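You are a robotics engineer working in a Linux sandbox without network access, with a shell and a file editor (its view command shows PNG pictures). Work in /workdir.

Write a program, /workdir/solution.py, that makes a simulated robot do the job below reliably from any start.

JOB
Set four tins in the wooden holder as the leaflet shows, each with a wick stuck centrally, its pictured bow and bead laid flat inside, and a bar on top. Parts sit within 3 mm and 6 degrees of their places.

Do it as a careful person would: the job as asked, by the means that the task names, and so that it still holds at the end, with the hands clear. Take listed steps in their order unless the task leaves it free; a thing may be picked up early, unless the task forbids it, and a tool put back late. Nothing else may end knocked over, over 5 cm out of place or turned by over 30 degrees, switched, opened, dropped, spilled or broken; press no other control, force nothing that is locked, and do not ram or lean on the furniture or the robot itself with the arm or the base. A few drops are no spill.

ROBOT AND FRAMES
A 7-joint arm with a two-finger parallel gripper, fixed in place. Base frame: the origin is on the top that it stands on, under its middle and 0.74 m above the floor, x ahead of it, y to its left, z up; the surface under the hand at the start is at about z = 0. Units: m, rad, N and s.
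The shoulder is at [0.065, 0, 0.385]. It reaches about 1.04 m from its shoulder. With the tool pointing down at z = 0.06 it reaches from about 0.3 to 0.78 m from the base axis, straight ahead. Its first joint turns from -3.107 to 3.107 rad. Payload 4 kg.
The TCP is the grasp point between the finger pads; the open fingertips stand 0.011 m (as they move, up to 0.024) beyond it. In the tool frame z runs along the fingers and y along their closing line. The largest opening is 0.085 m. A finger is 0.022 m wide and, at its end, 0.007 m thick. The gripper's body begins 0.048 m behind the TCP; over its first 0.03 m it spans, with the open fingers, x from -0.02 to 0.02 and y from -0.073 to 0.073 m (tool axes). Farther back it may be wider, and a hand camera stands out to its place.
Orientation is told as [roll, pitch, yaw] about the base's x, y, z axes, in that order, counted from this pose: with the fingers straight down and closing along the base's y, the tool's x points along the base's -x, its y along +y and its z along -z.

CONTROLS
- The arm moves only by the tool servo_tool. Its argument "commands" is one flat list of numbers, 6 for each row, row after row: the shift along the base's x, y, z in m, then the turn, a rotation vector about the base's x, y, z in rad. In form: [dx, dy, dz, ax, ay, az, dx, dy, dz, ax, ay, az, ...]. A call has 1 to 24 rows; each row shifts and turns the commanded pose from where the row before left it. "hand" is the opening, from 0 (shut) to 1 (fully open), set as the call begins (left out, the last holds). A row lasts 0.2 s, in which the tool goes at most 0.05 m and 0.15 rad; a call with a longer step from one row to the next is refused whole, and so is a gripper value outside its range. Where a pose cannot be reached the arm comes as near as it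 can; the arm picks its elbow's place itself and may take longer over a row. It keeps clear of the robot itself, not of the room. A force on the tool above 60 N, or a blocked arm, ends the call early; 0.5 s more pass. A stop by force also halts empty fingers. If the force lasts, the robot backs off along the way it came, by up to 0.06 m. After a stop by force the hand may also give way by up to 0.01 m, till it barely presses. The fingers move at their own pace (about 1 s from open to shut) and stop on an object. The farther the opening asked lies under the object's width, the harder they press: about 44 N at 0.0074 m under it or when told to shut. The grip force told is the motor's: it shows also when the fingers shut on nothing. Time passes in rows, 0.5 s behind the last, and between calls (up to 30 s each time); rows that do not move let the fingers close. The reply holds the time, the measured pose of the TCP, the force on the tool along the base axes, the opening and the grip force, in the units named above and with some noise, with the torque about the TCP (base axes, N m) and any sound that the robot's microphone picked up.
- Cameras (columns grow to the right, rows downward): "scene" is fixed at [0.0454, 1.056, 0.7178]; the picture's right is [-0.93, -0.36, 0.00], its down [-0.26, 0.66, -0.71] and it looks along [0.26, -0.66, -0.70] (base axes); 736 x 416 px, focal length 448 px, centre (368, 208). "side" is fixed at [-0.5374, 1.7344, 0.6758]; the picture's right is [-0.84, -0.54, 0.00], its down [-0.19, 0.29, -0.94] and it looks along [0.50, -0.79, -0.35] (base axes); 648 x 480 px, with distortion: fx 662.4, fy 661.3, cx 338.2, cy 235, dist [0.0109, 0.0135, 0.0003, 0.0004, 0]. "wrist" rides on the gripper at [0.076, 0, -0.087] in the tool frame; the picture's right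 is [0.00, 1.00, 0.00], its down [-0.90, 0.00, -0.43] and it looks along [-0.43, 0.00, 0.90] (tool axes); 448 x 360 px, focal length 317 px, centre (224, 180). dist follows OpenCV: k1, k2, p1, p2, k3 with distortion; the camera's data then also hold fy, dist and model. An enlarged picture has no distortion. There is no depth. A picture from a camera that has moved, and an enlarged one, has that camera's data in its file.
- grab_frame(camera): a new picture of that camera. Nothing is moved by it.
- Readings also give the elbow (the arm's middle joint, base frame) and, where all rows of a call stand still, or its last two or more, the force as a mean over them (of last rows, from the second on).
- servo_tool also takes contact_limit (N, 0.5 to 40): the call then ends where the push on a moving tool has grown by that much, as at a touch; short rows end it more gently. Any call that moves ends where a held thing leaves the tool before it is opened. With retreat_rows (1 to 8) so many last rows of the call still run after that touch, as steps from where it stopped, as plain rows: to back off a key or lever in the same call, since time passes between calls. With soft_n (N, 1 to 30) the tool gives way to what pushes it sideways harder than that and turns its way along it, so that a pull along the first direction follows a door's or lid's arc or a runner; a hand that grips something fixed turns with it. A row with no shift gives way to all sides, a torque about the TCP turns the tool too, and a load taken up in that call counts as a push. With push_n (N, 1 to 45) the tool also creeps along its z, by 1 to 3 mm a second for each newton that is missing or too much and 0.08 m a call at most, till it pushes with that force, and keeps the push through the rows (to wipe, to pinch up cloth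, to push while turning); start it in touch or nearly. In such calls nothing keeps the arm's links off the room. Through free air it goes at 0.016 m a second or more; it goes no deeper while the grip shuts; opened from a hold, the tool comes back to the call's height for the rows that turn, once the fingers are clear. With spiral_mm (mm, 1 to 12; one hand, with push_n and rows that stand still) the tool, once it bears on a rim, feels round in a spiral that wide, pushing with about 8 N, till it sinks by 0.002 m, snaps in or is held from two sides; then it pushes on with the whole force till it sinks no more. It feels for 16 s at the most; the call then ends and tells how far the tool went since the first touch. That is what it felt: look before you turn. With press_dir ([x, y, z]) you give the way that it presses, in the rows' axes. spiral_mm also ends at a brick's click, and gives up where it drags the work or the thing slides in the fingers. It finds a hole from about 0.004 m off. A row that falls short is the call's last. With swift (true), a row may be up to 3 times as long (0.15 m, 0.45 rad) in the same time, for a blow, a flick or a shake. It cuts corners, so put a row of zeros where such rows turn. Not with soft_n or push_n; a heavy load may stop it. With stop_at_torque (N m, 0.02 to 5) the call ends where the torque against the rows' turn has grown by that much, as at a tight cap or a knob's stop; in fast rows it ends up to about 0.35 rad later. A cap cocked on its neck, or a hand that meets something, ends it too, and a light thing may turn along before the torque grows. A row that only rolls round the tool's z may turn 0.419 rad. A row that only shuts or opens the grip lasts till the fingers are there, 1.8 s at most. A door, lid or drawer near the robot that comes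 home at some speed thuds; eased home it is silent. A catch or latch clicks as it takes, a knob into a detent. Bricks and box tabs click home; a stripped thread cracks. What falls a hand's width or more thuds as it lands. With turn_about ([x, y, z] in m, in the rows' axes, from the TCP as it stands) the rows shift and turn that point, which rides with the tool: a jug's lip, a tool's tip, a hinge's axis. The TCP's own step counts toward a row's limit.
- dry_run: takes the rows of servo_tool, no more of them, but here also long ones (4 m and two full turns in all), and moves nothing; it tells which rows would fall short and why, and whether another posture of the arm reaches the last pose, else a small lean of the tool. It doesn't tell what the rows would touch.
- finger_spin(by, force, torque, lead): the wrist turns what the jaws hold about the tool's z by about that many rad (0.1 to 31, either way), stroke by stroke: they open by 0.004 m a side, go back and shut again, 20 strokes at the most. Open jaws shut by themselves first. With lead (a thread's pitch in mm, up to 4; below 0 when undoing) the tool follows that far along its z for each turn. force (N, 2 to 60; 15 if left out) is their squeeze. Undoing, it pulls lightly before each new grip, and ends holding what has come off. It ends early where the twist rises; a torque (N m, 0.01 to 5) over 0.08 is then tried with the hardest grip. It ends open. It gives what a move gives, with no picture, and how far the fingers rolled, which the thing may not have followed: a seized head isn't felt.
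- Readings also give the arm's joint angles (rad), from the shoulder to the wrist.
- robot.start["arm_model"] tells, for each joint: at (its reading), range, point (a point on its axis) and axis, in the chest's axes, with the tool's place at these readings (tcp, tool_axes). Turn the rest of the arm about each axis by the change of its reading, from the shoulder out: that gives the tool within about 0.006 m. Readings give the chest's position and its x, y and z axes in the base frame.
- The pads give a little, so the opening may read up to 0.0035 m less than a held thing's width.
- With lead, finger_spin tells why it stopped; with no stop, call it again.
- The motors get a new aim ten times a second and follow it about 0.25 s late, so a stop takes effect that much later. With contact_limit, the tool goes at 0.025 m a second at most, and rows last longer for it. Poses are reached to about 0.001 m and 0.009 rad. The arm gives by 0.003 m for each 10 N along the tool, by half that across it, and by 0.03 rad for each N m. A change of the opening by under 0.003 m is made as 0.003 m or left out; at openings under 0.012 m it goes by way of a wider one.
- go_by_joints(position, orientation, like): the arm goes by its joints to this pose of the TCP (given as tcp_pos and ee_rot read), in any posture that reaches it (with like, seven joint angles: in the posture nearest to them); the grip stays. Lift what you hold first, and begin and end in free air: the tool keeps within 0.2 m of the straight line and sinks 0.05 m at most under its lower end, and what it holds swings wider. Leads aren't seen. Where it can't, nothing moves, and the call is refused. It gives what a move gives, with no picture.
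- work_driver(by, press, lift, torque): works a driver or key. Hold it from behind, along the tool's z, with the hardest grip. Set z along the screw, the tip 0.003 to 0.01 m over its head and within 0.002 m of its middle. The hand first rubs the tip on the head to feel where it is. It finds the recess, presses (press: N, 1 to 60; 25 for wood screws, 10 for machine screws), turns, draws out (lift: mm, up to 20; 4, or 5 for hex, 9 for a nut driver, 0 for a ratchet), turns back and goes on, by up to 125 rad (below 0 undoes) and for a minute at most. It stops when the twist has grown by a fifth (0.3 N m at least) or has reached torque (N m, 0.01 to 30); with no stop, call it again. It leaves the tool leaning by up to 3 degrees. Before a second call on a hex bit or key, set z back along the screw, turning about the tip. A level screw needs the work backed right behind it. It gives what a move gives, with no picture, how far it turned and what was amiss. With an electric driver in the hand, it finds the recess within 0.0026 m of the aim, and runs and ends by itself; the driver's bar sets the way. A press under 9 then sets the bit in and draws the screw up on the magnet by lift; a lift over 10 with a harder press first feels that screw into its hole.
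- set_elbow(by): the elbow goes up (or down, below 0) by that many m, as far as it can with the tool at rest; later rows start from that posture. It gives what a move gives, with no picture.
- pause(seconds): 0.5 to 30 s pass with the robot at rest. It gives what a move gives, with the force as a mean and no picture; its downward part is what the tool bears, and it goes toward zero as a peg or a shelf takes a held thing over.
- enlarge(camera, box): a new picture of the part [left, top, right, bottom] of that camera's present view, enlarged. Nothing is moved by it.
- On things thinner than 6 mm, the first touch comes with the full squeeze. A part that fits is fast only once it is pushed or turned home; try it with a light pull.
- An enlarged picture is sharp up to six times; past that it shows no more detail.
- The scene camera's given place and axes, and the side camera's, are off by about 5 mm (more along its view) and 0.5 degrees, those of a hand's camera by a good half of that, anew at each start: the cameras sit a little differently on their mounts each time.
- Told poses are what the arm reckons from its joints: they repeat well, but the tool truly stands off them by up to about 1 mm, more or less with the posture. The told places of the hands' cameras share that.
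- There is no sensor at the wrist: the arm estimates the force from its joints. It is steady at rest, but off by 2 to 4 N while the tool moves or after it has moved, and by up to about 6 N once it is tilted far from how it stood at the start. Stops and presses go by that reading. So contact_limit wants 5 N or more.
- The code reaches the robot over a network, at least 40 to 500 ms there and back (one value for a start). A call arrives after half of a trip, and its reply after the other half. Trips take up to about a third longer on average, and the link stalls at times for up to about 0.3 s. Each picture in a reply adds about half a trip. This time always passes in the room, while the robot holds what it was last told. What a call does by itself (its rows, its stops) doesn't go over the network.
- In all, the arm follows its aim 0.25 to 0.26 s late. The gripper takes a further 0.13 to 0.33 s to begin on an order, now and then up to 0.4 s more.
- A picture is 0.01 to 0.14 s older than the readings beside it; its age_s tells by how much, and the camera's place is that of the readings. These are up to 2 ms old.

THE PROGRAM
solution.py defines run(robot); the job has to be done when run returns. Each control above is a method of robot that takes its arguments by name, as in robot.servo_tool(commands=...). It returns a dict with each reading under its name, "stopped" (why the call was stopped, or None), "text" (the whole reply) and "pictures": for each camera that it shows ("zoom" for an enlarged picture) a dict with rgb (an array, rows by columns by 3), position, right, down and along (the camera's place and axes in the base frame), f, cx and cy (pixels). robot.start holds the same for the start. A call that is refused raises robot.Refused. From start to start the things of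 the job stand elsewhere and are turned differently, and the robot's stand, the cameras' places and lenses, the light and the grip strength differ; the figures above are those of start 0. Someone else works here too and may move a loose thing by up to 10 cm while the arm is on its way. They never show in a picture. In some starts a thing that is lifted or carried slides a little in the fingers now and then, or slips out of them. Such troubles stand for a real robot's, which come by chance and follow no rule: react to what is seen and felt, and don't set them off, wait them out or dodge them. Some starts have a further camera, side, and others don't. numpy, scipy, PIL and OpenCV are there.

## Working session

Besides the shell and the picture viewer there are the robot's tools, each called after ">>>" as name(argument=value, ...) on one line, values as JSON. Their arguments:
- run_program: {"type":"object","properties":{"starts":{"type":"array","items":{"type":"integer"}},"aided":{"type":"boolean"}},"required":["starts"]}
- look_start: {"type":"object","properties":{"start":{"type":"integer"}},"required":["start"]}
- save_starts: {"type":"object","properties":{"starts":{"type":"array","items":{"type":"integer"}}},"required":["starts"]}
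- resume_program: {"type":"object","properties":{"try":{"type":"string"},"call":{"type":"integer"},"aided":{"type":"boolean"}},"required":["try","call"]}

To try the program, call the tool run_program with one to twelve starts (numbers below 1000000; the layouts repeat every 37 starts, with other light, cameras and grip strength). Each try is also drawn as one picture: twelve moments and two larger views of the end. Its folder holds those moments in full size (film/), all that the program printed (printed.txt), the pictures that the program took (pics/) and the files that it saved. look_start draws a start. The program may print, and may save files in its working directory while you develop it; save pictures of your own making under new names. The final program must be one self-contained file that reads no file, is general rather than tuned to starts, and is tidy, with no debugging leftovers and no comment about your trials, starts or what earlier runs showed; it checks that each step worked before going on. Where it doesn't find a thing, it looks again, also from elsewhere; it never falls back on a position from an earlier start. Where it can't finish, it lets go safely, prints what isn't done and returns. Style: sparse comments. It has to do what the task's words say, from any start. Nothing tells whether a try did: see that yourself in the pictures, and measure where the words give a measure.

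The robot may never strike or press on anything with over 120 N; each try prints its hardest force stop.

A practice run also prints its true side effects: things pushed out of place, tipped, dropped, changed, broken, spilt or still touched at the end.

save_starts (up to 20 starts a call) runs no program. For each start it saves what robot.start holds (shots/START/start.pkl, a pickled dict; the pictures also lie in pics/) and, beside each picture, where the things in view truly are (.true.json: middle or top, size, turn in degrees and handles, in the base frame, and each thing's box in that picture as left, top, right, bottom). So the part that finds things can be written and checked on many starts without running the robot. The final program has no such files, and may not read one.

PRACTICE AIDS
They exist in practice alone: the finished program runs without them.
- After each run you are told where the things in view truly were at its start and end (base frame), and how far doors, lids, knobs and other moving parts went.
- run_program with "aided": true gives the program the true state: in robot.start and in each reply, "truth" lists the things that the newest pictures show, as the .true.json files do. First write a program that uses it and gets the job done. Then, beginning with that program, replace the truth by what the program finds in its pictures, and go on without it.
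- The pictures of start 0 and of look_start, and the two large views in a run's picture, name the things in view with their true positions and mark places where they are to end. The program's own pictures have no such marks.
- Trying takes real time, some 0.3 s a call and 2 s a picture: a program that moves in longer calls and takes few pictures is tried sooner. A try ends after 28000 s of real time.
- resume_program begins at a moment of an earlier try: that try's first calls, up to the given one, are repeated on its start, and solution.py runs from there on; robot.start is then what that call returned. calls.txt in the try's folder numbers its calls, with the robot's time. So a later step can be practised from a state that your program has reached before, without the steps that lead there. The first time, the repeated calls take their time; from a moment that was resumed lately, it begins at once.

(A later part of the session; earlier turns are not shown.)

View /workdir/runs/109_start27/film.png

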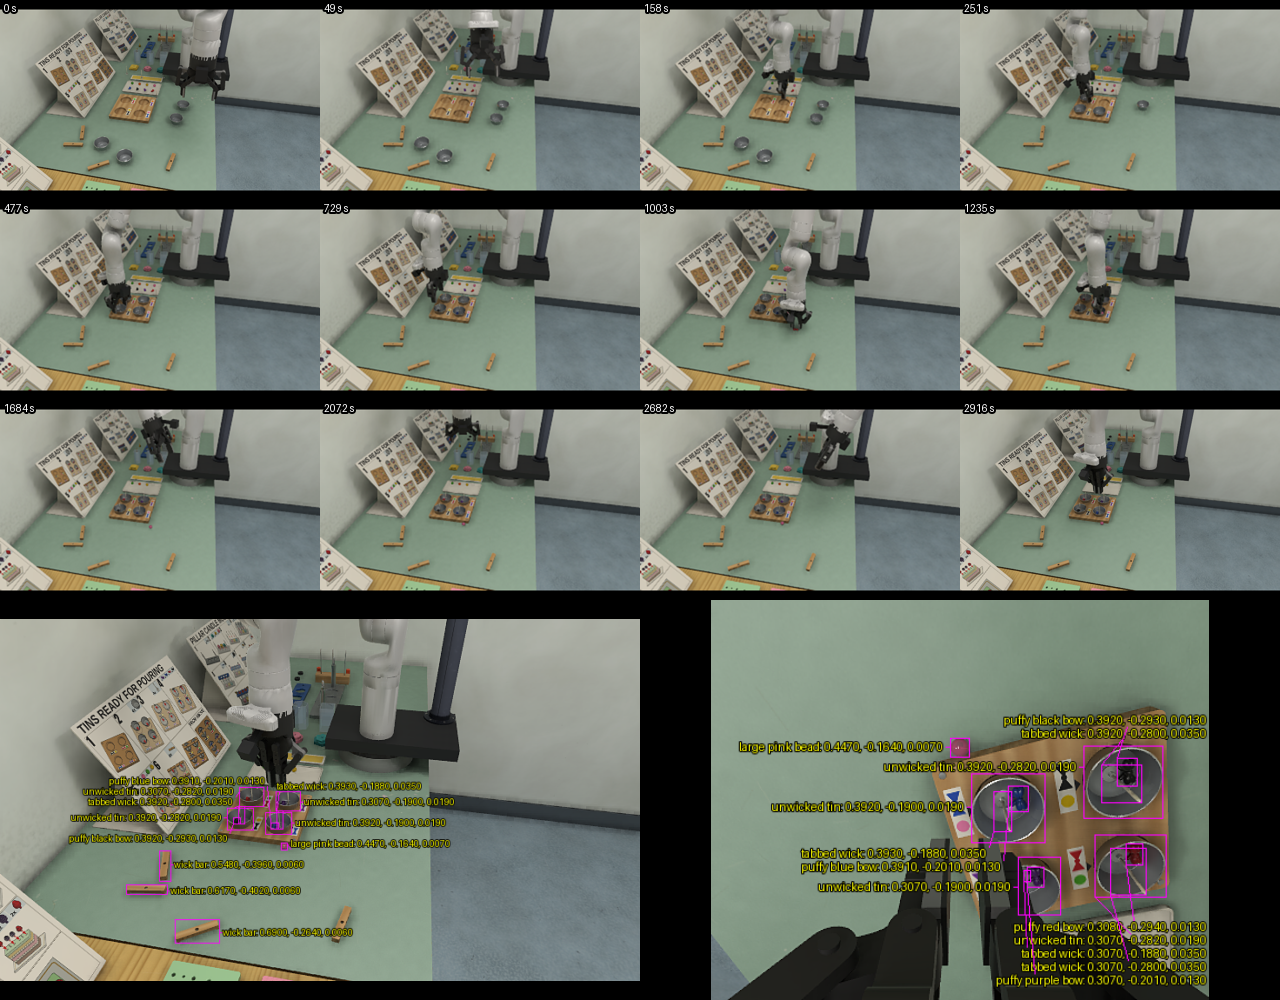

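```bash
cd /workdir && sed -n 262,572p runs/109_start27/log.txt | grep -vE "^    (bar|bead.*yaw -?0?0\.0 XX)" | grep -vE "feel|look #|^    " | cut -c1-200
```

```text
1164s   took gap 0.014 18.4 q [-1.4  0.8 -0.4  2.4  0.7  0.3 -0.9]
1175s   STOP stopped in row 5: the force on the tool changed by as much as was asked; the commanded pose now lies on the row's line, as far along as the tool got gap 0.014
1176s   STOP stopped in row 1: the force on the tool changed by as much as was asked; the commanded pose now lies on the row's line, as far along as the tool got gap 0.014
1180s   parked
1199s   W examined bead [-160.32   79.67    0.  ] yaw -60.0 sc 0.95 flat False [0. 0. 1.] 
1199s   W stood True 
1199s PLAN 0 bead [-160.32   79.67    0.  ] yaw -60.0 sc 0.95 cost 0.0 direct True rights False lean [ 0. -0.  0.] twist -0.06 w 0.022
1216s   took gap 0.0127 17.7 q [-0.1  0.8  0.1  2.1 -0.2  0.3  0.1]
1251s INSPECT #112 0  | tin [0.3  0.23] 0.0 m0.13 s1.00 | wick [-1.93  1.03] 0.0 m0.79 s1.00 | bow [10.31  0.74] 0.1 m0.91 s0.93 | bead [-15.16  -0.37] 0.0 m0.97 s0.95
1251s   W withdraw 0 ('bead',)
1251s PLAN None bead [-61.16  42.63   8.  ] yaw 90.0 sc 0.95 cost 0.0 direct False rights False lean [-4. -0.  0.] twist -1.08 w 0.0172
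1267s   took gap 0.0133 18.8 q [-0.6  0.8 -0.2  2.1  0.6  0.3 -1.7]
1277s   STOP stopped in row 5: the force on the tool changed by as much as was asked; the commanded pose now lies on the row's line, as far along as the tool got gap 0.0133
1278s   STOP stopped in row 1: the force on the tool changed by as much as was asked; the commanded pose now lies on the row's line, as far along as the tool got gap 0.0133
1282s   parked
1290s INSPECT #115 0  | tin [-0.58  0.42] 0.0 m0.24 s1.00 | wick [-2.68  1.52] 0.0 m1.03 s1.00 | bow [9.46 0.83] -0.5 m0.92 s0.94
1290s   W centre 0 
1314s INSPECT #119 0  | tin [ 0.14 -0.34] 0.0 m0.12 s1.00 | wick [-2.07  0.55] 0.0 m0.79 s1.00 | bow [10.05  0.4 ] -0.9 m0.93 s0.93
1330s   W examined bead [-159.76   80.59    0.  ] yaw 180.0 sc 0.95 flat False [0. 0. 1.] 
1339s   STOP stopped in row 3: the force on the tool changed by as much as was asked; the commanded pose now lies on the row's line, as far along as the tool got gap 0.0
1340s   STOP stopped in row 2: the force on the tool changed by as much as was asked; the commanded pose now lies on the row's line, as far along as the tool got gap 0.0
1345s   W roll True [-0.52  5.18  0.  ] 
1359s   W examined bead [-164.66   79.21    0.  ] yaw 180.0 sc 0.95 flat False [0. 0. 1.] 
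1359s   W stood True 
1359s PLAN 0 bead [-164.66   79.21    0.  ] yaw 180.0 sc 0.95 cost 0.0 direct True rights False lean [ 0. -0.  0.] twist -0.07 w 0.022
1376s   took gap 0.0123 17.4 q [-0.2  0.8  0.   2.1 -0.1  0.3  0. ]
1400s INSPECT #130 0  | tin [-0.15 -0.72] 0.0 m0.25 s1.00 | wick [-2.46  0.13] 0.0 m0.82 s1.00 | bow [ 9.28 -0.27] 0.4 m0.95 s0.93 | bead [-15.32  -1.72] 0.0 m1.07 s0.95
1400s   W withdraw 0 ('bead',)
1400s PLAN None bead [-61.32  41.28   8.  ] yaw 90.0 sc 0.95 cost 0.0 direct False rights False lean [-4. -0.  0.] twist -1.05 w 0.0172
1413s   took gap 0.0137 18.5 q [-0.6  0.8 -0.1  2.1  0.6  0.3 -1.6]
1420s   STOP stopped in row 5: the force on the tool changed by as much as was asked; the commanded pose now lies on the row's line, as far along as the tool got gap 0.0137
1421s   STOP stopped in row 1: the force on the tool changed by as much as was asked; the commanded pose now lies on the row's line, as far along as the tool got gap 0.0137
1425s   parked
1432s INSPECT #133 0  | tin [-0.14 -0.68] 0.0 m0.23 s1.00 | wick [-2.48  0.39] 0.0 m0.86 s1.00 | bow [13.07  1.18] 6.8 m1.49 s0.92
1432s   W drag 0 
1441s   STOP stopped in row 3: the force on the tool changed by as much as was asked; the commanded pose now lies on the row's line, as far along as the tool got gap 0.0104
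1442s   STOP stopped in row 2: the force on the tool changed by as much as was asked; the commanded pose now lies on the row's line, as far along as the tool got gap 0.0104
1457s INSPECT #135 0  | tin [-0.4  -0.45] 0.0 m0.20 s1.00 | wick [-2.36  0.67] 0.0 m0.82 s1.00 | bow [10.54  1.28] 1.6 m0.91 s0.93
1457s   W secure 0 
1470s   lifts True 0.004
1478s INSPECT #140 0  | tin [-0.33 -0.43] 0.0 m0.18 s1.00 | wick [-2.23  0.61] 0.0 m0.77 s1.00 | bow [10.65  1.22] 1.2 m0.90 s0.93
1496s   W examined bead [-160.34   79.15    0.  ] yaw 150.0 sc 0.94 flat False [0. 0. 1.] 
1496s   W stood True 
1496s PLAN 0 bead [-160.34   79.15    0.  ] yaw 150.0 sc 0.94 cost 0.0 direct True rights False lean [ 0. -0.  0.] twist -0.06 w 0.022
1518s   took gap 0.0127 18.1 q [-0.1  0.8  0.1  2.1 -0.3  0.3  0.2]
1541s INSPECT #148 0  | tin [-0.36 -0.43] 0.0 m0.19 s1.00 | wick [-2.5   0.47] 0.0 m0.85 s1.00 | bow [10.92  1.01] 0.3 m0.91 s0.92 | bead [-13.58  -2.87] 0.0 minf s0.95
1541s   W withdraw 0 ('bead',)
1541s PLAN None bead [-59.58  40.13   8.  ] yaw 90.0 sc 0.95 cost 0.0 direct False rights False lean [-4. -1.  0.] twist -0.93 w 0.0172
1556s   took gap 0.0133 17.3 q [-0.6  0.8 -0.2  2.1  0.7  0.3 -1.6]
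1563s   STOP stopped in row 5: the force on the tool changed by as much as was asked; the commanded pose now lies on the row's line, as far along as the tool got gap 0.0133
1564s   STOP stopped in row 1: the force on the tool changed by as much as was asked; the commanded pose now lies on the row's line, as far along as the tool got gap 0.0133
1568s   parked
1575s INSPECT #151 0  | tin [-0.42 -0.51] 0.0 m0.22 s1.00 | wick [-2.5   0.39] 0.0 m0.84 s1.00 | bow [10.85  0.9 ] 0.3 m0.91 s0.92
1592s   W examined bead [-160.16   80.49    0.  ] yaw 150.0 sc 0.94 flat False [0. 0. 1.] 
1599s   STOP stopped in row 3: the force on the tool changed by as much as was asked; the commanded pose now lies on the row's line, as far along as the tool got gap 0.0
1600s   STOP stopped in row 2: the force on the tool changed by as much as was asked; the commanded pose now lies on the row's line, as far along as the tool got gap 0.0
1605s   W roll True [1.56 4.92 0.  ] 
1618s   W examined bead [-165.49   81.66    0.  ] yaw 150.0 sc 0.95 flat False [0. 0. 1.] 
1618s   W stood True 
1618s PLAN 0 bead [-165.49   81.66    0.  ] yaw 150.0 sc 0.95 cost 0.0 direct True rights False lean [ 0. -0.  0.] twist -0.07 w 0.022
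1636s   took gap 0.0123 18.1 q [-0.1  0.8  0.1  2.1 -0.2  0.3  0.2]
1639s   STOP stopped in row 9: the held thing left the tool; the commanded pose is now the measured one gap 0.0068
!! bead 1: the arm was stopped: stopped in row 9: the held thing left the tool; the commanded pose is now the measured one
1705s STOCK 809 
1726s INSPECT #160 0  | tin [-0.57 -0.41] 0.0 m0.23 s1.00 | wick [-2.71  0.67] 0.0 m0.93 s1.00 | bow [10.71  1.01] 0.5 m0.91 s0.93
1726s   W centre 0 
1747s INSPECT #164 0  | tin [ 0.18 -0.11] 0.0 m0.07 s1.00 | wick [-1.95  0.98] 0.0 m0.80 s1.00 | bow [12.82  0.96] 0.1 m1.28 s0.94
1747s   W drag 0 
1757s   STOP stopped in row 3: the force on the tool changed by as much as was asked; the commanded pose now lies on the row's line, as far along as the tool got gap 0.0108
1758s   STOP stopped in row 2: the force on the tool changed by as much as was asked; the commanded pose now lies on the row's line, as far along as the tool got gap 0.0108
1772s INSPECT #166 0  | tin [-0.54 -0.04] 0.0 m0.18 s1.00 | wick [-2.62  1.03] 0.0 m0.94 s1.00 | bow [10.48  1.41] -0.1 m0.85 s0.93
1772s   W secure 0 
1784s   lifts True 0.004
1792s INSPECT #171 0  | tin [-0.52 -0.11] 0.0 m0.18 s1.00 | wick [-2.58  0.99] 0.0 m0.92 s1.00 | bow [10.55  1.17] -1.0 m0.83 s0.94
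1808s   W examined bead [-114.06  112.88    0.  ] yaw -72.9 sc 0.95 flat False [0. 0. 1.] 
1815s   STOP stopped in row 3: the force on the tool changed by as much as was asked; the commanded pose now lies on the row's line, as far along as the tool got gap 0.0
1816s   STOP stopped in row 2: the force on the tool changed by as much as was asked; the commanded pose now lies on the row's line, as far along as the tool got gap 0.0
1821s   W roll True [ 1.04 -3.37  0.  ] 
1851s   W examined bead [-106.93   98.89    0.  ] yaw -69.4 sc 0.95 flat False [0. 0. 1.] 
1860s   STOP stopped in row 3: the force on the tool changed by as much as was asked; the commanded pose now lies on the row's line, as far along as the tool got gap 0.0
1861s   STOP stopped in row 2: the force on the tool changed by as much as was asked; the commanded pose now lies on the row's line, as far along as the tool got gap 0.0
1866s   W roll True [ 6.74 -4.41  0.  ] 
1894s   W examined bead [-83.89 100.47   0.  ] yaw -24.0 sc 0.96 flat False [0. 0. 1.] 
1894s   W roll False [ 9.07 -8.28  0.  ] 
1894s   W stood False 
1894s PLAN None bead [-83.89 100.47   0.  ] yaw -24.0 sc 0.96 cost 0.0 direct True rights False lean [ 0. -0.  0.] twist 0.36 w 0.022
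1909s   STOP stopped in row 1: the held thing left the tool; the commanded pose is now the measured one gap 0.0108
!! bead 1: the grip on a bead failed
1933s   UNFLIP [-1.445, 0.159, 0.113, 2.19, 0.206, 1.197, -2.745]
1980s STOCK 944 
2001s INSPECT #189 0  | tin [-0.52 -0.13] 0.0 m0.18 s1.00 | wick [-2.38  1.03] 0.0 m0.87 s1.00 | bow [10.5   1.15] -1.1 m0.89 s0.92
2018s   W examined bead [-79.   100.89   0.  ] yaw 169.0 sc 0.93 flat False [0. 0. 1.] 
2018s   W roll False [ 6.74 -4.92  0.  ] 
2018s   W stood False 
2018s PLAN None bead [-79.   100.89   0.  ] yaw 169.0 sc 0.93 cost 0.3 direct True rights False lean [ 0. -0.  0.] twist -2.51 w 0.022
2045s   STOP stopped in row 3: the held thing left the tool; the commanded pose is now the measured one gap 0.0104
!! bead 1: the arm was stopped: stopped in row 3: the held thing left the tool; the commanded pose is now the measured one
2061s   UNFLIP [-1.199, 0.201, 0.101, 2.129, 0.204, 1.208, -2.742]
2107s STOCK 1016 
2129s INSPECT #195 0  | tin [-0.48 -0.24] 0.0 m0.18 s1.00 | wick [-2.36  0.96] 0.0 m0.85 s1.00 | bow [10.53  1.03] -1.2 m0.89 s0.93
2145s   W examined bead [-79.41 100.63   0.  ] yaw 173.9 sc 0.93 flat False [0. 0. 1.] 
2145s   W roll False [ 7.   -4.67  0.  ] 
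2145s   W stood False 
2145s PLAN None bead [-79.41 100.63   0.  ] yaw 173.9 sc 0.93 cost 0.0 direct True rights False lean [ 0. -0.  0.] twist 0.37 w 0.022
2159s   STOP stopped in row 1: the held thing left the tool; the commanded pose is now the measured one gap 0.0112
!! bead 1: the bead slipped out
2176s   UNFLIP [-0.935, 0.279, 0.417, 2.047, 0.44, 0.874, -1.836]
2230s STOCK 1090 
2253s INSPECT #201 0  | tin [-0.47 -0.15] 0.0 m0.16 s1.00 | wick [-2.51  0.97] 0.0 m0.90 s1.00 | bow [10.58  1.13] -1.1 m0.83 s0.93
2269s   W examined bead [-79.15  97.11   0.  ] yaw -120.6 sc 0.94 flat False [0. 0. 1.] 
2269s   W roll False [-5.7  5.7  0. ] 
2269s   W stood False 
2269s PLAN None bead [-79.15  97.11   0.  ] yaw -120.6 sc 0.94 cost 0.0 direct True rights False lean [ 0. -0.  0.] twist 0.38 w 0.022
2291s   STOP stopped in row 3: the held thing left the tool; the commanded pose is now the measured one gap 0.01
!! bead 1: the arm was stopped: stopped in row 3: the held thing left the tool; the commanded pose is now the measured one
2307s   UNFLIP [-0.744, 0.229, 0.44, 2.117, 0.438, 0.929, -1.993]
2356s STOCK 1165 
2377s INSPECT #207 0  | tin [-0.44 -0.23] 0.0 m0.17 s1.00 | wick [-2.32  0.93] 0.0 m0.83 s1.00 | bow [10.6   1.05] -1.1 m0.89 s0.93
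2392s   W examined bead [-78.16  97.23   0.  ] yaw 147.0 sc 0.94 flat False [0. 0. 1.] 
2392s   W roll False [-5.7   5.96  0.  ] 
2392s   W stood False 
2392s PLAN None bead [-78.16  97.23   0.  ] yaw 147.0 sc 0.94 cost 0.3 direct True rights False lean [ 0. -0.  0.] twist -2.51 w 0.022
2417s   STOP stopped in row 3: the held thing left the tool; the commanded pose is now the measured one gap 0.01
!! bead 1: the arm was stopped: stopped in row 3: the held thing left the tool; the commanded pose is now the measured one
2428s   UNFLIP [-0.935, 0.243, 0.415, 2.093, 0.487, 0.757, -1.627]
2483s STOCK 1244 
2506s INSPECT #213 0  | tin [-0.6  -0.21] 0.0 m0.21 s1.00 | wick [-2.67  0.94] 0.0 m0.94 s1.00 | bow [10.46  1.07] -1.0 m0.83 s0.93
2506s   W centre 0 
2554s INSPECT #219 0  | tin [-0.15 -0.26] 0.0 m0.10 s1.00 | wick [-2.24  0.91] 0.0 m0.81 s1.00 | bow [11.79  1.06] 0.6 m1.06 s0.93
2554s   W drag 0 
2570s   STOP stopped in row 3: the force on the tool changed by as much as was asked; the commanded pose now lies on the row's line, as far along as the tool got gap 0.0104
2571s   STOP stopped in row 2: the force on the tool changed by as much as was asked; the commanded pose now lies on the row's line, as far along as the tool got gap 0.0104
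2584s INSPECT #221 0  | tin [-0.17 -0.55] 0.0 m0.19 s1.00 | wick [-2.41  0.38] 0.0 m0.81 s1.00 | bow [10.83 -1.24] 0.4 m0.77 s0.93
2584s   W secure 0 
2600s   lifts True 0.004
2608s INSPECT #226 0  | tin [-0.14 -0.76] 0.0 m0.26 s1.00 | wick [-2.4  0.2] 0.0 m0.82 s1.00 | bow [10.84 -1.64] -0.3 m0.86 s0.92
2623s   W examined bead [-77.75  96.81   0.  ] yaw -104.6 sc 0.95 flat False [0. 0. 1.] 
2623s   W roll False [-5.96  6.22  0.  ] 
2623s   W stood False 
2623s PLAN None bead [-77.75  96.81   0.  ] yaw -104.6 sc 0.95 cost 0.0 direct True rights False lean [ 0. -0.  0.] twist 0.12 w 0.022
2639s   STOP stopped in row 2: the held thing left the tool; the commanded pose is now the measured one gap 0.0108
!! bead 1: the grip on a bead failed
2654s   UNFLIP [-0.909, 0.229, 0.449, 2.119, 0.463, 0.853, -1.848]
2703s STOCK 1362 
2723s INSPECT #232 0  | tin [-0.06 -0.82] 0.0 m0.27 s1.00 | wick [-2.34  0.15] 0.0 m0.82 s1.00 | bow [10.94 -1.69] -0.2 m0.89 s0.93
2739s   W examined bead [-72.08  96.6    0.  ] yaw -94.5 sc 0.85 flat False [0. 0. 1.] 
2739s   W roll False [ 6.48 -5.44  0.  ] 
2739s   W stood False 
2739s PLAN None bead [-72.08  96.6    0.  ] yaw -94.5 sc 0.85 cost 0.3 direct True rights False lean [ 0. -0.  0.] twist -2.75 w 0.022
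2772s   STOP stopped in row 1: the held thing left the tool; the commanded pose is now the measured one gap 0.0108
!! bead 1: the grip on a bead failed
2797s   UNFLIP [-1.438, 0.143, 0.105, 2.211, 0.204, 1.192, -2.756]
2835s   UNFLIP [-0.733, 0.288, -0.337, 2.033, -0.48, 0.838, 1.78]
2854s STOCK 1440 
2877s INSPECT #238 0  | tin [-0.09 -0.76] 0.0 m0.25 s1.00 | wick [-2.15  0.21] 0.0 m0.76 s1.00 | bow [10.91 -1.63] -0.2 m0.87 s0.93
2894s   W examined bead [-69.98  95.36   0.  ] yaw -115.8 sc 0.88 flat False [0. 0. 1.] 
2894s   W roll False [ 5.44 -2.33  0.  ] 
2894s   W stood False 
2894s PLAN None bead [-69.98  95.36   0.  ] yaw -115.8 sc 0.88 cost 0.0 direct True rights False lean [ 0. -0.  0.] twist 0.14 w 0.022
2913s   STOP stopped in row 3: the held thing left the tool; the commanded pose is now the measured one gap 0.0012
!! bead 1: the arm was stopped: stopped in row 3: the held thing left the tool; the commanded pose is now the measured one
!! Stopping: bead 1 could not be put in
!! Not done: bead 1, bead 2, bead 3, bead 4, bar 1, bar 2, bar 3, bar 4
!! real 1460
```

```bash
cd /workdir && cat src/f_grips.py
```

```text
# ---------------------------------------------------------------- ways to take a part

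KNOT_X = 0.0013


@dataclass
class Grip:
    pose: Pose
    wide: float  # the opening on the way in and out
    width: float  # the opening on the part
    squeeze: float  # the opening asked
    cost: float
    direct: bool = False  # whether the part can go to its place in this grip
    rights: bool = False  # whether the part is to be turned upright, or rolled over, in this grip
    doubt: float = 0.0  # how far the width may be off

    @property
    def hover(self):
        return self.pose.backed(0.065)


def pad_on(point, axes, gap, across=0.0, back=0.0):
    """The pose that brings a spot between the pads, `back` from their tips, to a point."""
    return Pose(point - axes @ np.array([across, 0, tip_reach(gap) - back]), axes)


def pitched(side, degrees, roll=0):
    """Tool axes leaning about the closing line, above 0 away from the camera, and then sideways by `roll`."""
    return tool_axes(side, np.radians(degrees), side + np.pi) @ turn([np.radians(roll), 0, 0])


def low_corner(degrees):
    return -PAD_HALF * np.clip(degrees / 25, -1, 1)


def tips_at(pose, gaps, z):
    return pose.moved((z - min(lowest(pose, finger_boxes(gap)) for gap in gaps)) * UP)


def carried(pose, part, foot, yaw):
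    """The pose that keeps the hand's hold on a part when that is at another place."""
    spin = turn((yaw - part.yaw) * UP)
    return Pose(foot + spin @ (pose.p - part.foot), spin @ pose.axes)


def laid(part, foot, yaw):
    """A part as it rests on the bare bench; a lying wick slopes down from its tab."""
    if part.lying:
        return replace(part, foot=at_height(foot, TAB_R), yaw=yaw, axis=np.cos(0.12) * unit(yaw) - np.sin(0.12) * UP)
    return replace(part, foot=at_height(foot, 0.0), yaw=yaw, axis=UP.copy())


def rolling_way(part):
    """Where the top of a bow or a bar goes when that is rolled about its length."""
    return part.yaw + np.pi / 2 * (part.kind == "bar")


def righting(part):
    """The turn that stands a wick up or levels a bar, or that rolls a bow or a bar on to its next side."""
    if part.leaning:
        return Rotation.align_vectors([UP], [part.axis])[0].as_matrix()
    return turn(np.radians(83) * np.cross(UP, unit(rolling_way(part))))


def rolling_grips(part, point, wide, width):
    """Grips by the two ends, with the hand leaning against the way of the roll."""
    for lean in (47, -36):
        axes = pitched(rolling_way(part) + np.pi * (lean < 0), lean)
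        pose = pad_on(point, axes, width, low_corner(lean) * (part.kind == "bow"))
        yield Grip(tips_at(pose, (wide, width), part.foot[2] + 0.0007), wide, width, width - 0.004, -1.5, rights=True)


def tin_grips(tin, world):
    """A tin that is to be tipped out is taken with the hand leaning the other way."""
    for side, lean in itertools.product(all_round(), (0, 10, -10, 20, -20, 30, -30, 38, 45) if tin.flat else (-38, -32, -26)):
        pose = pad_on(tin.foot + (TIN_H - 0.0005) * UP, pitched(side, lean), 0.057, back=0.0115)
        for wide in (0.072, 0.066):
            cost = abs(lean) / 30 if tin.flat else (38 + lean) / 10
            yield Grip(pose, wide, 0.0572, 0.054, cost + (wide < 0.07) * 0.5, direct=tin.flat and abs(lean) <= 30)


def wick_grips(wick, world):
    if not wick.lying:
        for side, lean in itertools.product(all_round(), (0, 10, -10, 20, -20, 30, -30)):
            pose = pad_on(wick.foot + 0.042 * wick.axis, pitched(side, lean), 0.0023, back=0.01)
            yield Grip(pose, 0.018, 0.0023, 0.0, abs(lean) / 30, direct=lean == 0 and not wick.leaning)
        return
    if wick.foot[2] < TAB_R + 0.0015 and world.floor(wick.foot + WICK_H * wick.axis) == 0 and wick.axis[2] < -0.08:
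        for flip, lean, cost in ((np.pi, 52, -0.9), (np.pi, 49, -0.5), (0, -44, -1.0), (0, -40, -0.6)):
            pose = pad_on(wick.foot + 0.034 * wick.axis, pitched(wick.yaw + flip, lean), 0.0023, low_corner(lean))
            yield Grip(tips_at(pose, [0.0023], 0.0), 0.016, 0.0023, 0.0, cost, rights=True)
    for flip, lean, roll in itertools.product((0, np.pi), (0, 15, -15, 30, -30), (0, 12, -12)):
        axes, cost = pitched(wick.yaw + flip, lean, roll), abs(lean) / 30 + abs(roll) / 10
        for spot, wide in itertools.product((0.02, 0.025, 0.03, 0.036, 0.044), (0.009,) if roll else (0.014, 0.009)):
            point = wick.foot + spot * wick.axis
            floor = max(world.floor(point + edge * unit(wick.yaw)) for edge in ((0,) if lean else (-PAD_HALF, PAD_HALF)))
            free = point[2] - floor - 0.0025 * bool(roll)
            if free > 0.002 or not roll:
                pose = tips_at(pad_on(point, axes, 0.0023, low_corner(lean)), [wide if roll else 0.0023], floor + max(0.0, free - 0.003))
                yield Grip(pose, wide, 0.0023, 0.0, 1.5 + cost + abs(spot - 0.025) * 30 + (wide < 0.01) * 0.4
                           + 3 * ramp(free, 0.003, 0.002))  # the pads ride up on a stem that lies flat
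        for across in (0.0, 0.007, -0.007):
            pose = pad_on(wick.foot + 0.0008 * wick.axis, axes, 2 * TAB_R, across, back=0.004)
            under = max(world.floor(point) for point in pose.out(corners((-PAD_HALF, -0.018, 0.02), (PAD_HALF, 0.018, 0.02))))
            pose = pose.backed(max(0.0, under + 0.0005 - lowest(pose, finger_boxes(0.021))) / -axes[2, 2])
            if pose.into(wick.foot)[2] < tip_reach(2 * TAB_R):
                yield Grip(pose, 0.021, 0.0146, 0.012, 2.6 + cost + 30 * abs(across))


def bow_grips(bow, world):
    """The pads take the tips of the loops with their very edge, so that they fit into the tin."""
    if not bow.flat:
        yield from rolling_grips(bow, bow.frame.out([KNOT_X, 0]), 0.032, 0.0229)
    for flip, lean in itertools.product((0, 1), (0, 8, -8, 16, -16, 24, -24)):
        side = bow.yaw + flip * np.pi
        edge = (1 - 2 * flip) if lean == 0 else -np.sign(lean)
        outward = edge * (1 - 2 * flip)
        corner = bow.frame.out([KNOT_X + outward * (0.0007 if lean == 0 else 0.003), 0], bow.foot[2] + 0.002)
        yield Grip(pad_on(corner, pitched(side, lean), 0.0229, edge * PAD_HALF), 0.032, 0.0229, 0.019,
                   abs(lean) / 30, direct=bow.flat and lean == 0)


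def bead_grips(bead, world):
    """The pads take the bead with a corner, and so high that it hardly falls when they open above the bow.

    In a tin they straddle the wick, and a slight lean keeps them off the bow.
    """
    tin, width = world.tin_at(bead.foot), 0.0136
    if tin:
        for aside, flip in itertools.product((0, 0.15, -0.15, 0.3, -0.3), (0, 1)):
            inward = heading(tin.foot - bead.foot) + aside
            corner = bead.middle - 0.0003 * UP - 0.0022 * unit(inward)
            pose = pad_on(corner, pitched(inward + flip * np.pi, 4 - 8 * flip), width, (2 * flip - 1) * PAD_HALF)
            yield Grip(pose, 0.0172, width, 0.011, 2 * abs(aside) + 0.3 * flip)
        return
    for side, (lean, edge) in itertools.product(all_round(), ((0, -1), (0, 1), (16, -1), (-16, 1), (26, -1), (-26, 1))):
        beyond, below = (0.003, 0.0025) if lean else (0.0014, -0.0011)
        corner = bead.middle - below * UP + edge * beyond * unit(side)
        yield Grip(pad_on(corner, pitched(side, lean), width, edge * PAD_HALF), 0.022, width if lean else 0.0131, 0.0105,
                   abs(lean) / 30 + 0.3 * (edge > 0), direct=not lean)


def bar_grips(bar, world):
    if bar.leaning:
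        spin = righting(bar).T
        for grip in bar_grips(replace(bar, axis=UP), world):
            if not grip.rights and grip.width < 0.02:
                yield replace(grip, pose=Pose(bar.foot + spin @ (grip.pose.p - bar.foot), spin @ grip.pose.axes), rights=True)
        return
    if not bar.flat and not world.on_holder(bar.foot):
        yield from rolling_grips(bar, bar.foot, FULL_GAP, 0.076)
    wide, width, doubt = (0.026, 0.014, 0.0) if bar.flat else (0.029, 0.0115, 0.0045)
    for flip, lean, roll in itertools.product((0, np.pi), (0, 10, -10, 20, -20, 30, -30, 38, 44), (0, 12, -12)):
        z = bar.foot[2] + (0.0015 if lean or roll else 0.004)
        side = bar.yaw + flip
        axes = pitched(side, lean, roll)
        for shift in (0, 0.015, -0.015, 0.028, -0.028, 0.036, -0.036):
            pose = pad_on(bar.foot + 0.004 * UP + shift * unit(side), axes, width, low_corner(lean))
            yield Grip(tips_at(pose, (wide, width), z), wide, width, width - doubt - 0.003, abs(lean) / 30 + abs(roll) / 8 + (shift / 0.028) ** 2,
                       direct=bar.flat and abs(lean) <= 10 and not roll and not shift, doubt=doubt)
        side = bar.yaw + flip + np.pi / 2
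        for shift in () if roll else (0, 0.005, -0.005):
            pose = pad_on(bar.foot + 0.004 * UP + shift * unit(side), pitched(side, lean), 0.076, 0.7 * low_corner(lean))
            yield Grip(tips_at(pose, (FULL_GAP, 0.076), z), FULL_GAP, 0.076, 0.073, abs(lean) / 30 + abs(shift) * 20 + 0.5)


def hooking_poses(part):
    """Poses with the lowest end of the shut fingers at the foot of a part, each with a cost."""
    tips = lattice((-PAD_HALF, -0.0075, tip_reach(0.0)), (PAD_HALF, 0.0075, tip_reach(0.0)), 0.004)
    for side, (lean, toward) in itertools.product(all_round(12), [(0, 0), *itertools.product((18, 34, 50), all_round(16))]):
        axes = tool_axes(side, np.radians(lean), toward)
        ends = tips @ axes.T
        for along in {"bar": (0.0, 0.025, -0.025), "wick": (0.012 * part.lying,)}.get(part.kind, (0.0,)):
            pose = Pose(part.foot + along * unit(part.yaw) - ends[ends[:, 2] < ends[:, 2].min() + 0.004].mean(0), axes)
            if within_reach(pose):
                yield strain(pose) + lean / 50 + 40 * abs(along), pose


GRIPS = {"tin": tin_grips, "wick": wick_grips, "bow": bow_grips, "bead": bead_grips, "bar": bar_grips}


def strain(pose):
    """How near a pose takes the arm to its stops, or to rolling its forearm over."""
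    _, below, beside = wrist_bend(pose)
    return (0.5 * (pose.twist / 2.75) ** 4 + 0.3 * ramp(np.hypot(*pose.wrist[:2]), 0.28, 0.25)
            + 0.8 * ramp(abs(beside) - 0.7 * max(below, 0), 0.03, 0.25))


def risk(room):
    return 1.5 * ramp(room, 0.007, 0.0) + (4 - 1000 * room if room < 0 else 0)
```

```bash
cd /workdir && for s in 26 27 28 29 30 31; do echo == $s; grep -E "INSPECT|W withdraw|W tip_out" runs/109_start$s/log.txt | grep -B2 -E "W withdraw . \('bead" | grep INSPECT | sed 's/ s[01]\.[0-9]*//g; s/ 0\.0 m/ m/g; s/  */ /g' | cut -c1-200; done; sed -n 245,300p runs/109_start27/log.txt | grep -E "feel|look #|took|PLAN" | cut -c1-150 | head -40
```

```text
== 26
1947s INSPECT #224 2 | tin [ 0.01 -0.42] m0.14 | wick [-1.55 -0.87] m0.59 | bow [11.71 -0.21] 1.3 m0.90 | bead [-13.53 -0.76] m0.40
1992s INSPECT #229 3 | tin [ 0.73 -0.07] m0.24 | wick [-1.29 -0.42] m0.68 | bow [12.05 -0.25] 1.1 m1.00 | bead [-12.87 0.13] m0.34
== 27
1149s INSPECT #103 3 | tin [-0.08 -0.03] m0.03 | wick [-1.4 0.19] m0.47 | bow [10.78 -0.11] -0.8 m0.92
1251s INSPECT #112 0 | tin [0.3 0.23] m0.13 | wick [-1.93 1.03] m0.79 | bow [10.31 0.74] 0.1 m0.91 | bead [-15.16 -0.37] m0.97
1314s INSPECT #119 0 | tin [ 0.14 -0.34] m0.12 | wick [-2.07 0.55] m0.79 | bow [10.05 0.4 ] -0.9 m0.93
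1400s INSPECT #130 0 | tin [-0.15 -0.72] m0.25 | wick [-2.46 0.13] m0.82 | bow [ 9.28 -0.27] 0.4 m0.95 | bead [-15.32 -1.72] m1.07
1478s INSPECT #140 0 | tin [-0.33 -0.43] m0.18 | wick [-2.23 0.61] m0.77 | bow [10.65 1.22] 1.2 m0.90
1541s INSPECT #148 0 | tin [-0.36 -0.43] m0.19 | wick [-2.5 0.47] m0.85 | bow [10.92 1.01] 0.3 m0.91 | bead [-13.58 -2.87] minf
== 28
716s INSPECT #75 3 | tin [ 0.29 -0.4 ] m0.16 | wick [-1.06 -0.23] m0.45 | bow [11.1 -0.7] 0.6 m0.92
773s INSPECT #80 0 | tin [ 0.15 -0.56] m0.19 | wick [-1.23 -0.34] m0.47 | bow [12. -0.87] -0.4 m1.03 | bead [-14.32 -0.34] m0.63
1326s INSPECT #137 0 | tin [ 0.78 -0.14] m0.26 | wick [-0.9 -1.18] m0.66 | bow [11.55 0.26] 1.2 m0.91 | bead [-14.49 -0.55] m0.90
1381s INSPECT #142 1 | tin [-0.26 0.28] m0.13 | wick [-2.12 0.24] m0.71 | bow [10.48 0.79] -1.9 m0.94 | bead [-15.62 2.57] minf
== 29
2067s INSPECT #201 0 | tin [0.3 0.64] m0.24 | wick [-1.36 0.86] m0.56 | bow [11.56 0.81] -1.6 m0.91 | bead [-13.47 1.02] m0.45
2116s INSPECT #206 1 | tin [-0.24 0.39] m0.15 | wick [-2.17 0.85] m0.78 | bow [10.75 0.54] -0.1 m0.87 | bead [-16.17 2.78] minf
2187s INSPECT #212 1 | tin [-0.64 0.04] m0.21 | wick [-2.25 1.02] m0.82 | bow [10.33 1.41] -0.0 m0.88
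2292s INSPECT #223 1 | tin [-0.3 0.45] m0.18 | wick [-1.79 1.46] m0.77 | bow [11.43 2.26] 3.2 m1.11 | bead [-12.9 3.9] minf
== 30
1094s INSPECT #113 1 | tin [-0.11 -0.4 ] m0.14 | wick [-2.03 0.73] m0.74 | bow [10.84 -0.27] 2.0 m0.93 | bead [-13.76 0.36] m0.43
1140s INSPECT #118 2 | tin [-0.44 -0.72] m0.28 | wick [-2.75 -0.06] m0.92 | bow [10.87 0.3 ] 2.3 m0.85 | bead [-16.11 -2.44] minf
1449s INSPECT #123 2 | tin [-0.58 -0.77] m0.32 | wick [-2.87 -0.23] m0.96 | bow [10.72 0.35] 3.1 m0.86 | bead [-16.31 -3.41] minf
== 31
1518s INSPECT #187 3 | tin [ 0.38 -0.24] m0.15 | wick [-1.25 0.45] m0.59 | bow [11.73 -0.08] 0.5 m0.90
1558s INSPECT #192 0 | tin [-0.14 -0.2 ] m0.08 | wick [-1.61 0.4 ] m0.55 | bow [11.64 1.21] 1.2 m1.03 | bead [-14.2 -0.22] m0.54
1825s INSPECT #222 1 | tin [0.11 0.52] m0.18 | wick [-1.81 0.73] m0.65 | bow [11.46 0.46] -0.2 m0.84 | bead [-13.73 0.56] m0.42
1868s INSPECT #227 2 | tin [-0.13 0.49] m0.17 | wick [-1.67 -0.59] m0.63 | bow [11.48 0.94] -0.0 m0.89 | bead [-15.98 -1.25] minf
1085s PLAN 3 bow [ -24.9  -154.29    4.  ] yaw 19.8 sc 0.83 cost 0.27 direct False rights False lean [ 8.  3. -0.] twist -0.19 w 0.032
1092s   look #98 bow [ -24.47 -154.05    4.  ] yaw 19.5 sc 0.90 d [0.43 0.24] -0.4 
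1097s   feel [ -0.34   1.43 -13.9 ] False z 32.0 F [ 1.8 -1.4  2.6]
1102s   took gap 0.0227 18.2 q [-1.2  0.8 -0.2  2.4  0.4  0.2 -0.6]
1110s   feel [  0.59   0.18 -10.1 ] False z 28.7 F [0.6 0.4 3. ]
1114s PLAN 3 bow [-180.   80.    0.] yaw 90.0 sc 0.90 cost 0.0 direct True rights False lean [ 0. -0.  0.] twist 0.15 w 0.032
1117s   look #99 bow [-180.07   79.89    0.  ] yaw 90.0 sc 0.91 d [-0.07 -0.11] -0.0 
1121s   feel [  0.06   0.02 -13.89] False z 26.1 F [-0.4 -0.6  2.4]
1126s   took gap 0.0227 17.6 q [-0.3  0.8 -0.1  2.1  0.4  0.2 -0.3]
1131s   look #100 tin [-46.05 -42.47   6.  ] yaw 90.0 sc 1.00 d [0.46 0.22] 0.0 
1131s   look #101 bow [-34.6  -41.94  71.48] yaw -0.3 sc 0.77 d [0.57 0.32] -0.0 
1136s   feel [  0.32  -0.05 -18.18] False z 44.8 F [0.4 0.2 4.3]
1149s PLAN 0 bead [ -66.87 -199.7     4.  ] yaw -135.1 sc 0.87 cost 0.83 direct False rights False lean [15.  4. -0.] twist -0.16 w 0.022
1155s   look #104 bead [ -66.24 -199.78    4.  ] yaw -135.1 sc 0.96 d [ 0.62 -0.08] 0.0 
1159s   feel [ -1.02   3.85 -13.21] False z 35.6 F [ 2.7 -0.8  2.7]
1164s   took gap 0.014 18.4 q [-1.4  0.8 -0.4  2.4  0.7  0.3 -0.9]
1176s   feel [  0.38   0.12 -13.3 ] True z 31.7 F [ 1.4 -0.7  3.7]
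1199s PLAN 0 bead [-160.32   79.67    0.  ] yaw -60.0 sc 0.95 cost 0.0 direct True rights False lean [ 0. -0.  0.] twist -0.06 w 0.022
1206s   look #108 bead [-160.45   80.06    0.  ] yaw -60.0 sc 0.96 d [-0.13  0.39] 0.0 
1209s   feel [ -0.3    0.01 -14.5 ] False z 32.7 F [-0.2 -1.7  2.6]
1212s   feel closein [-0.29  0.1 ] 0.1
1216s   took gap 0.0127 17.7 q [-0.1  0.8  0.1  2.1 -0.2  0.3  0.1]
1220s   look #109 tin [-45.67  43.9    6.  ] yaw 90.0 sc 1.00 d [-0.13  0.69] 0.0 
1220s   look #110 bead [-59.37  44.46  71.65] yaw -137.0 sc 0.94 d [0.26 0.69] 0.0 
1237s   feel closein [-0.62 -0.84] 0.09
1251s PLAN None bead [-61.16  42.63   8.  ] yaw 90.0 sc 0.95 cost 0.0 direct False rights False lean [-4. -0.  0.] twist -1.08 w 0.0172
1256s   look #113 bead [-60.63  42.66   8.  ] yaw 90.0 sc 0.95 d [0.53 0.03] 0.0 
1262s   feel [  0.52  -0.78 -13.69] False z 40.5 F [ 0.  -2.1  3.5]
1267s   took gap 0.0133 18.8 q [-0.6  0.8 -0.2  2.1  0.6  0.3 -1.7]
1278s   feel [  0.44  -0.09 -13.  ] True z 32.4 F [ 0.6 -1.3  4.8]
1300s   look #116 tin [-45.64  43.98   6.  ] yaw 90.0 sc 0.98 d [0.94 0.56] 0.0 
1302s   look #117 tin [-44.9   43.44   6.  ] yaw 90.0 sc 0.95 d [1.68 0.02] 0.0 
1340s   feel [-0. -0. -8.] True z 38.1 F [ 1.5 -2.   2.7]
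1359s PLAN 0 bead [-164.66   79.21    0.  ] yaw 180.0 sc 0.95 cost 0.0 direct True rights False lean [ 0. -0.  0.] twist -0.07 w 0.022
```

```bash
cd /workdir && grep -n "bar 4" runs/109_start30/log.txt | head -2; awk '/PLAN . bar|PLAN None bar/{f=1} f' runs/109_start30/log.txt | grep -vE "feel|look #" | cut -c1-200 | head -50; grep -A22 -m1 STOCK runs/109_start30/log.txt | grep bar
```

```text
397:!! bar 4: a bar is out of reach
403:!! bar 4: a bar is out of reach
1752s PLAN 0 bar [-81.25 171.95   0.  ] yaw 5.9 sc 1.00 cost 0.0 direct True rights False lean [ 0. -0.  0.] twist -1.24 w 0.026
1771s   took gap 0.014 19.1 q [ 1.2  1.2 -0.4  1.   0.4  1.  -1.5]
1798s INSPECT #160 0  | tin [-0.06 -0.33] 0.0 m0.11 s1.00 | wick [-1.88  0.84] 0.0 m0.72 s1.00 | bow [11.35 -0.16] -0.3 m0.82 s0.93 | bead [-13.79  -0.34] 0.0 m0.41 s0.96 | bar [-2.01  0.59] -0.2 m0.7
1798s PLAN 1 bar [ 32.32 280.82   0.  ] yaw 123.7 sc 0.99 cost 0.67 direct False rights False lean [17. 11. -0.] twist 1.05 w 0.026
1816s   took gap 0.014 20.0 q [ 1.   1.5 -0.8  0.5  0.5  1.1  1. ]
1826s   parked
1826s PLAN 1 bar [-180.  120.    0.] yaw 90.0 sc 1.00 cost 0.0 direct True rights False lean [ 0. -0.  0.] twist 0.08 w 0.026
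1840s   took gap 0.014 20.1 q [ 1.3  1.  -0.3  1.4  0.3  0.8 -0.1]
1862s INSPECT #167 1  | tin [-0.17 -0.48] 0.0 m0.17 s1.00 | wick [-2.09  0.64] 0.0 m0.74 s1.00 | bow [10.92 -0.31] 2.0 m0.73 s0.93 | bead [-13.61   0.31] 0.0 m0.38 s0.93 | bar [-1.79  0.96] 0.7 m0.72 
1862s PLAN 2 bar [110.58 -18.28   0.  ] yaw 108.6 sc 0.97 cost 1.0 direct False rights False lean [ 0. -0.  0.] twist 1.03 w 0.026
1879s   took gap 0.014 18.9 q [ 0.6  1.  -0.4  1.5  0.6  0.7  0.6]
1891s   parked
1891s PLAN 2 bar [-180.   -0.    0.] yaw 90.0 sc 1.00 cost 0.0 direct True rights False lean [ 0. -0.  0.] twist 0.1 w 0.026
1904s   took gap 0.014 18.8 q [ 1.3  0.9 -0.3  1.8  0.5  0.5 -0.3]
1936s INSPECT #174 2  | tin [-0.58 -0.62] 0.0 m0.28 s1.00 | wick [-2.22 -0.16] 0.0 m0.74 s1.00 | bow [10.98 -1.3 ] -0.2 m0.88 s0.91 | bead [-14.39  -1.29] 0.0 m0.74 s0.94 | bar [-1.68 -0.12] 0.2 m0.56
1936s   W dislodge bar [278.12 270.74   0.  ] yaw 117.8 sc 0.85 
1936s   W rake bar [278.12 270.74   0.  ] yaw 117.8 sc 0.85 
!! bar 4: a bar is out of reach
2020s STOCK 1024 
    bar [278.09 270.77   0.  ] yaw 117.9 sc 0.85
2041s INSPECT #176 3  | tin [-0.32 -0.49] 0.0 m0.19 s1.00 | wick [-2.01 -0.26] 0.0 m0.68 s1.00 | bow [10.08 -1.3 ] 1.6 m0.95 s0.92 | bead [-14.46  -0.5 ] 0.0 m0.64 s0.91
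2041s   W dislodge bar [278.09 270.77   0.  ] yaw 117.9 sc 0.85 
2041s   W rake bar [278.09 270.77   0.  ] yaw 117.9 sc 0.85 
!! bar 4: a bar is out of reach
2124s STOCK 1096 
    bar [278.   270.71   0.  ] yaw 117.9 sc 0.92
2150s INSPECT #178 3  | tin [-0.39 -0.52] 0.0 m0.22 s1.00 | wick [-2.64 -0.09] 0.0 m0.88 s1.00 | bow [10.   -1.32] 1.7 m0.91 s0.92 | bead [-14.51  -0.53] 0.0 m0.66 s0.91
2150s   W dislodge bar [278.   270.71   0.  ] yaw 117.9 sc 0.92 
2150s   W rake bar [278.   270.71   0.  ] yaw 117.9 sc 0.92 
!! bar 4: a bar is out of reach
2227s STOCK 1161 
    bar [278.02 270.67   0.  ] yaw 117.7 sc 0.83
2245s INSPECT #180 3  | tin [-0.29 -0.6 ] 0.0 m0.22 s1.00 | wick [-2.41 -0.14] 0.0 m0.80 s1.00 | bow [10.1 -1.4] 1.6 m0.92 s0.92 | bead [-14.44  -0.6 ] 0.0 m0.65 s0.91
2245s   W dislodge bar [278.02 270.67   0.  ] yaw 117.7 sc 0.83 
2245s   W rake bar [278.02 270.67   0.  ] yaw 117.7 sc 0.83 
!! bar 4: a bar is out of reach
2315s STOCK 1227 
    bar [278.12 270.73   0.  ] yaw 118.1 sc 0.82
2335s INSPECT #182 3  | tin [-0.34 -0.55] 0.0 m0.22 s1.00 | wick [-2.63 -0.09] 0.0 m0.88 s1.00 | bow [10.06 -1.35] 1.6 m0.91 s0.92 | bead [-14.49  -0.56] 0.0 m0.66 s0.91
2335s   W dislodge bar [278.12 270.73   0.  ] yaw 118.1 sc 0.82 
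2335s   W rake bar [278.12 270.73   0.  ] yaw 118.1 sc 0.82 
!! bar 4: a bar is out of reach
2423s STOCK 1302 
    bar [278.32 270.5    0.  ] yaw 118.7 sc 0.84
2447s INSPECT #184 3  | tin [-0.26 -0.64] 0.0 m0.23 s1.00 | wick [-2.43 -0.17] 0.0 m0.81 s1.00 | bow [10.15 -1.44] 1.6 m0.91 s0.92 | bead [-14.43  -0.64] 0.0 m0.65 s0.91
2447s   W dislodge bar [278.32 270.5    0.  ] yaw 118.7 sc 0.84 
2447s   W rake bar [278.32 270.5    0.  ] yaw 118.7 sc 0.84 
!! bar 4: a bar is out of reach
2518s STOCK 1368 
    bar [278.16 270.73   0.  ] yaw 117.9 sc 0.99
    bar [-81.27 172.06   0.  ] yaw 6.3 sc 1.00 
    bar [278.3  270.35   0.  ] yaw 117.7 sc 0.96 
    bar [110.76 -17.99   0.  ] yaw 108.8 sc 0.95 
    bar [ 32.39 280.53   0.  ] yaw 124.5 sc 0.84 
```

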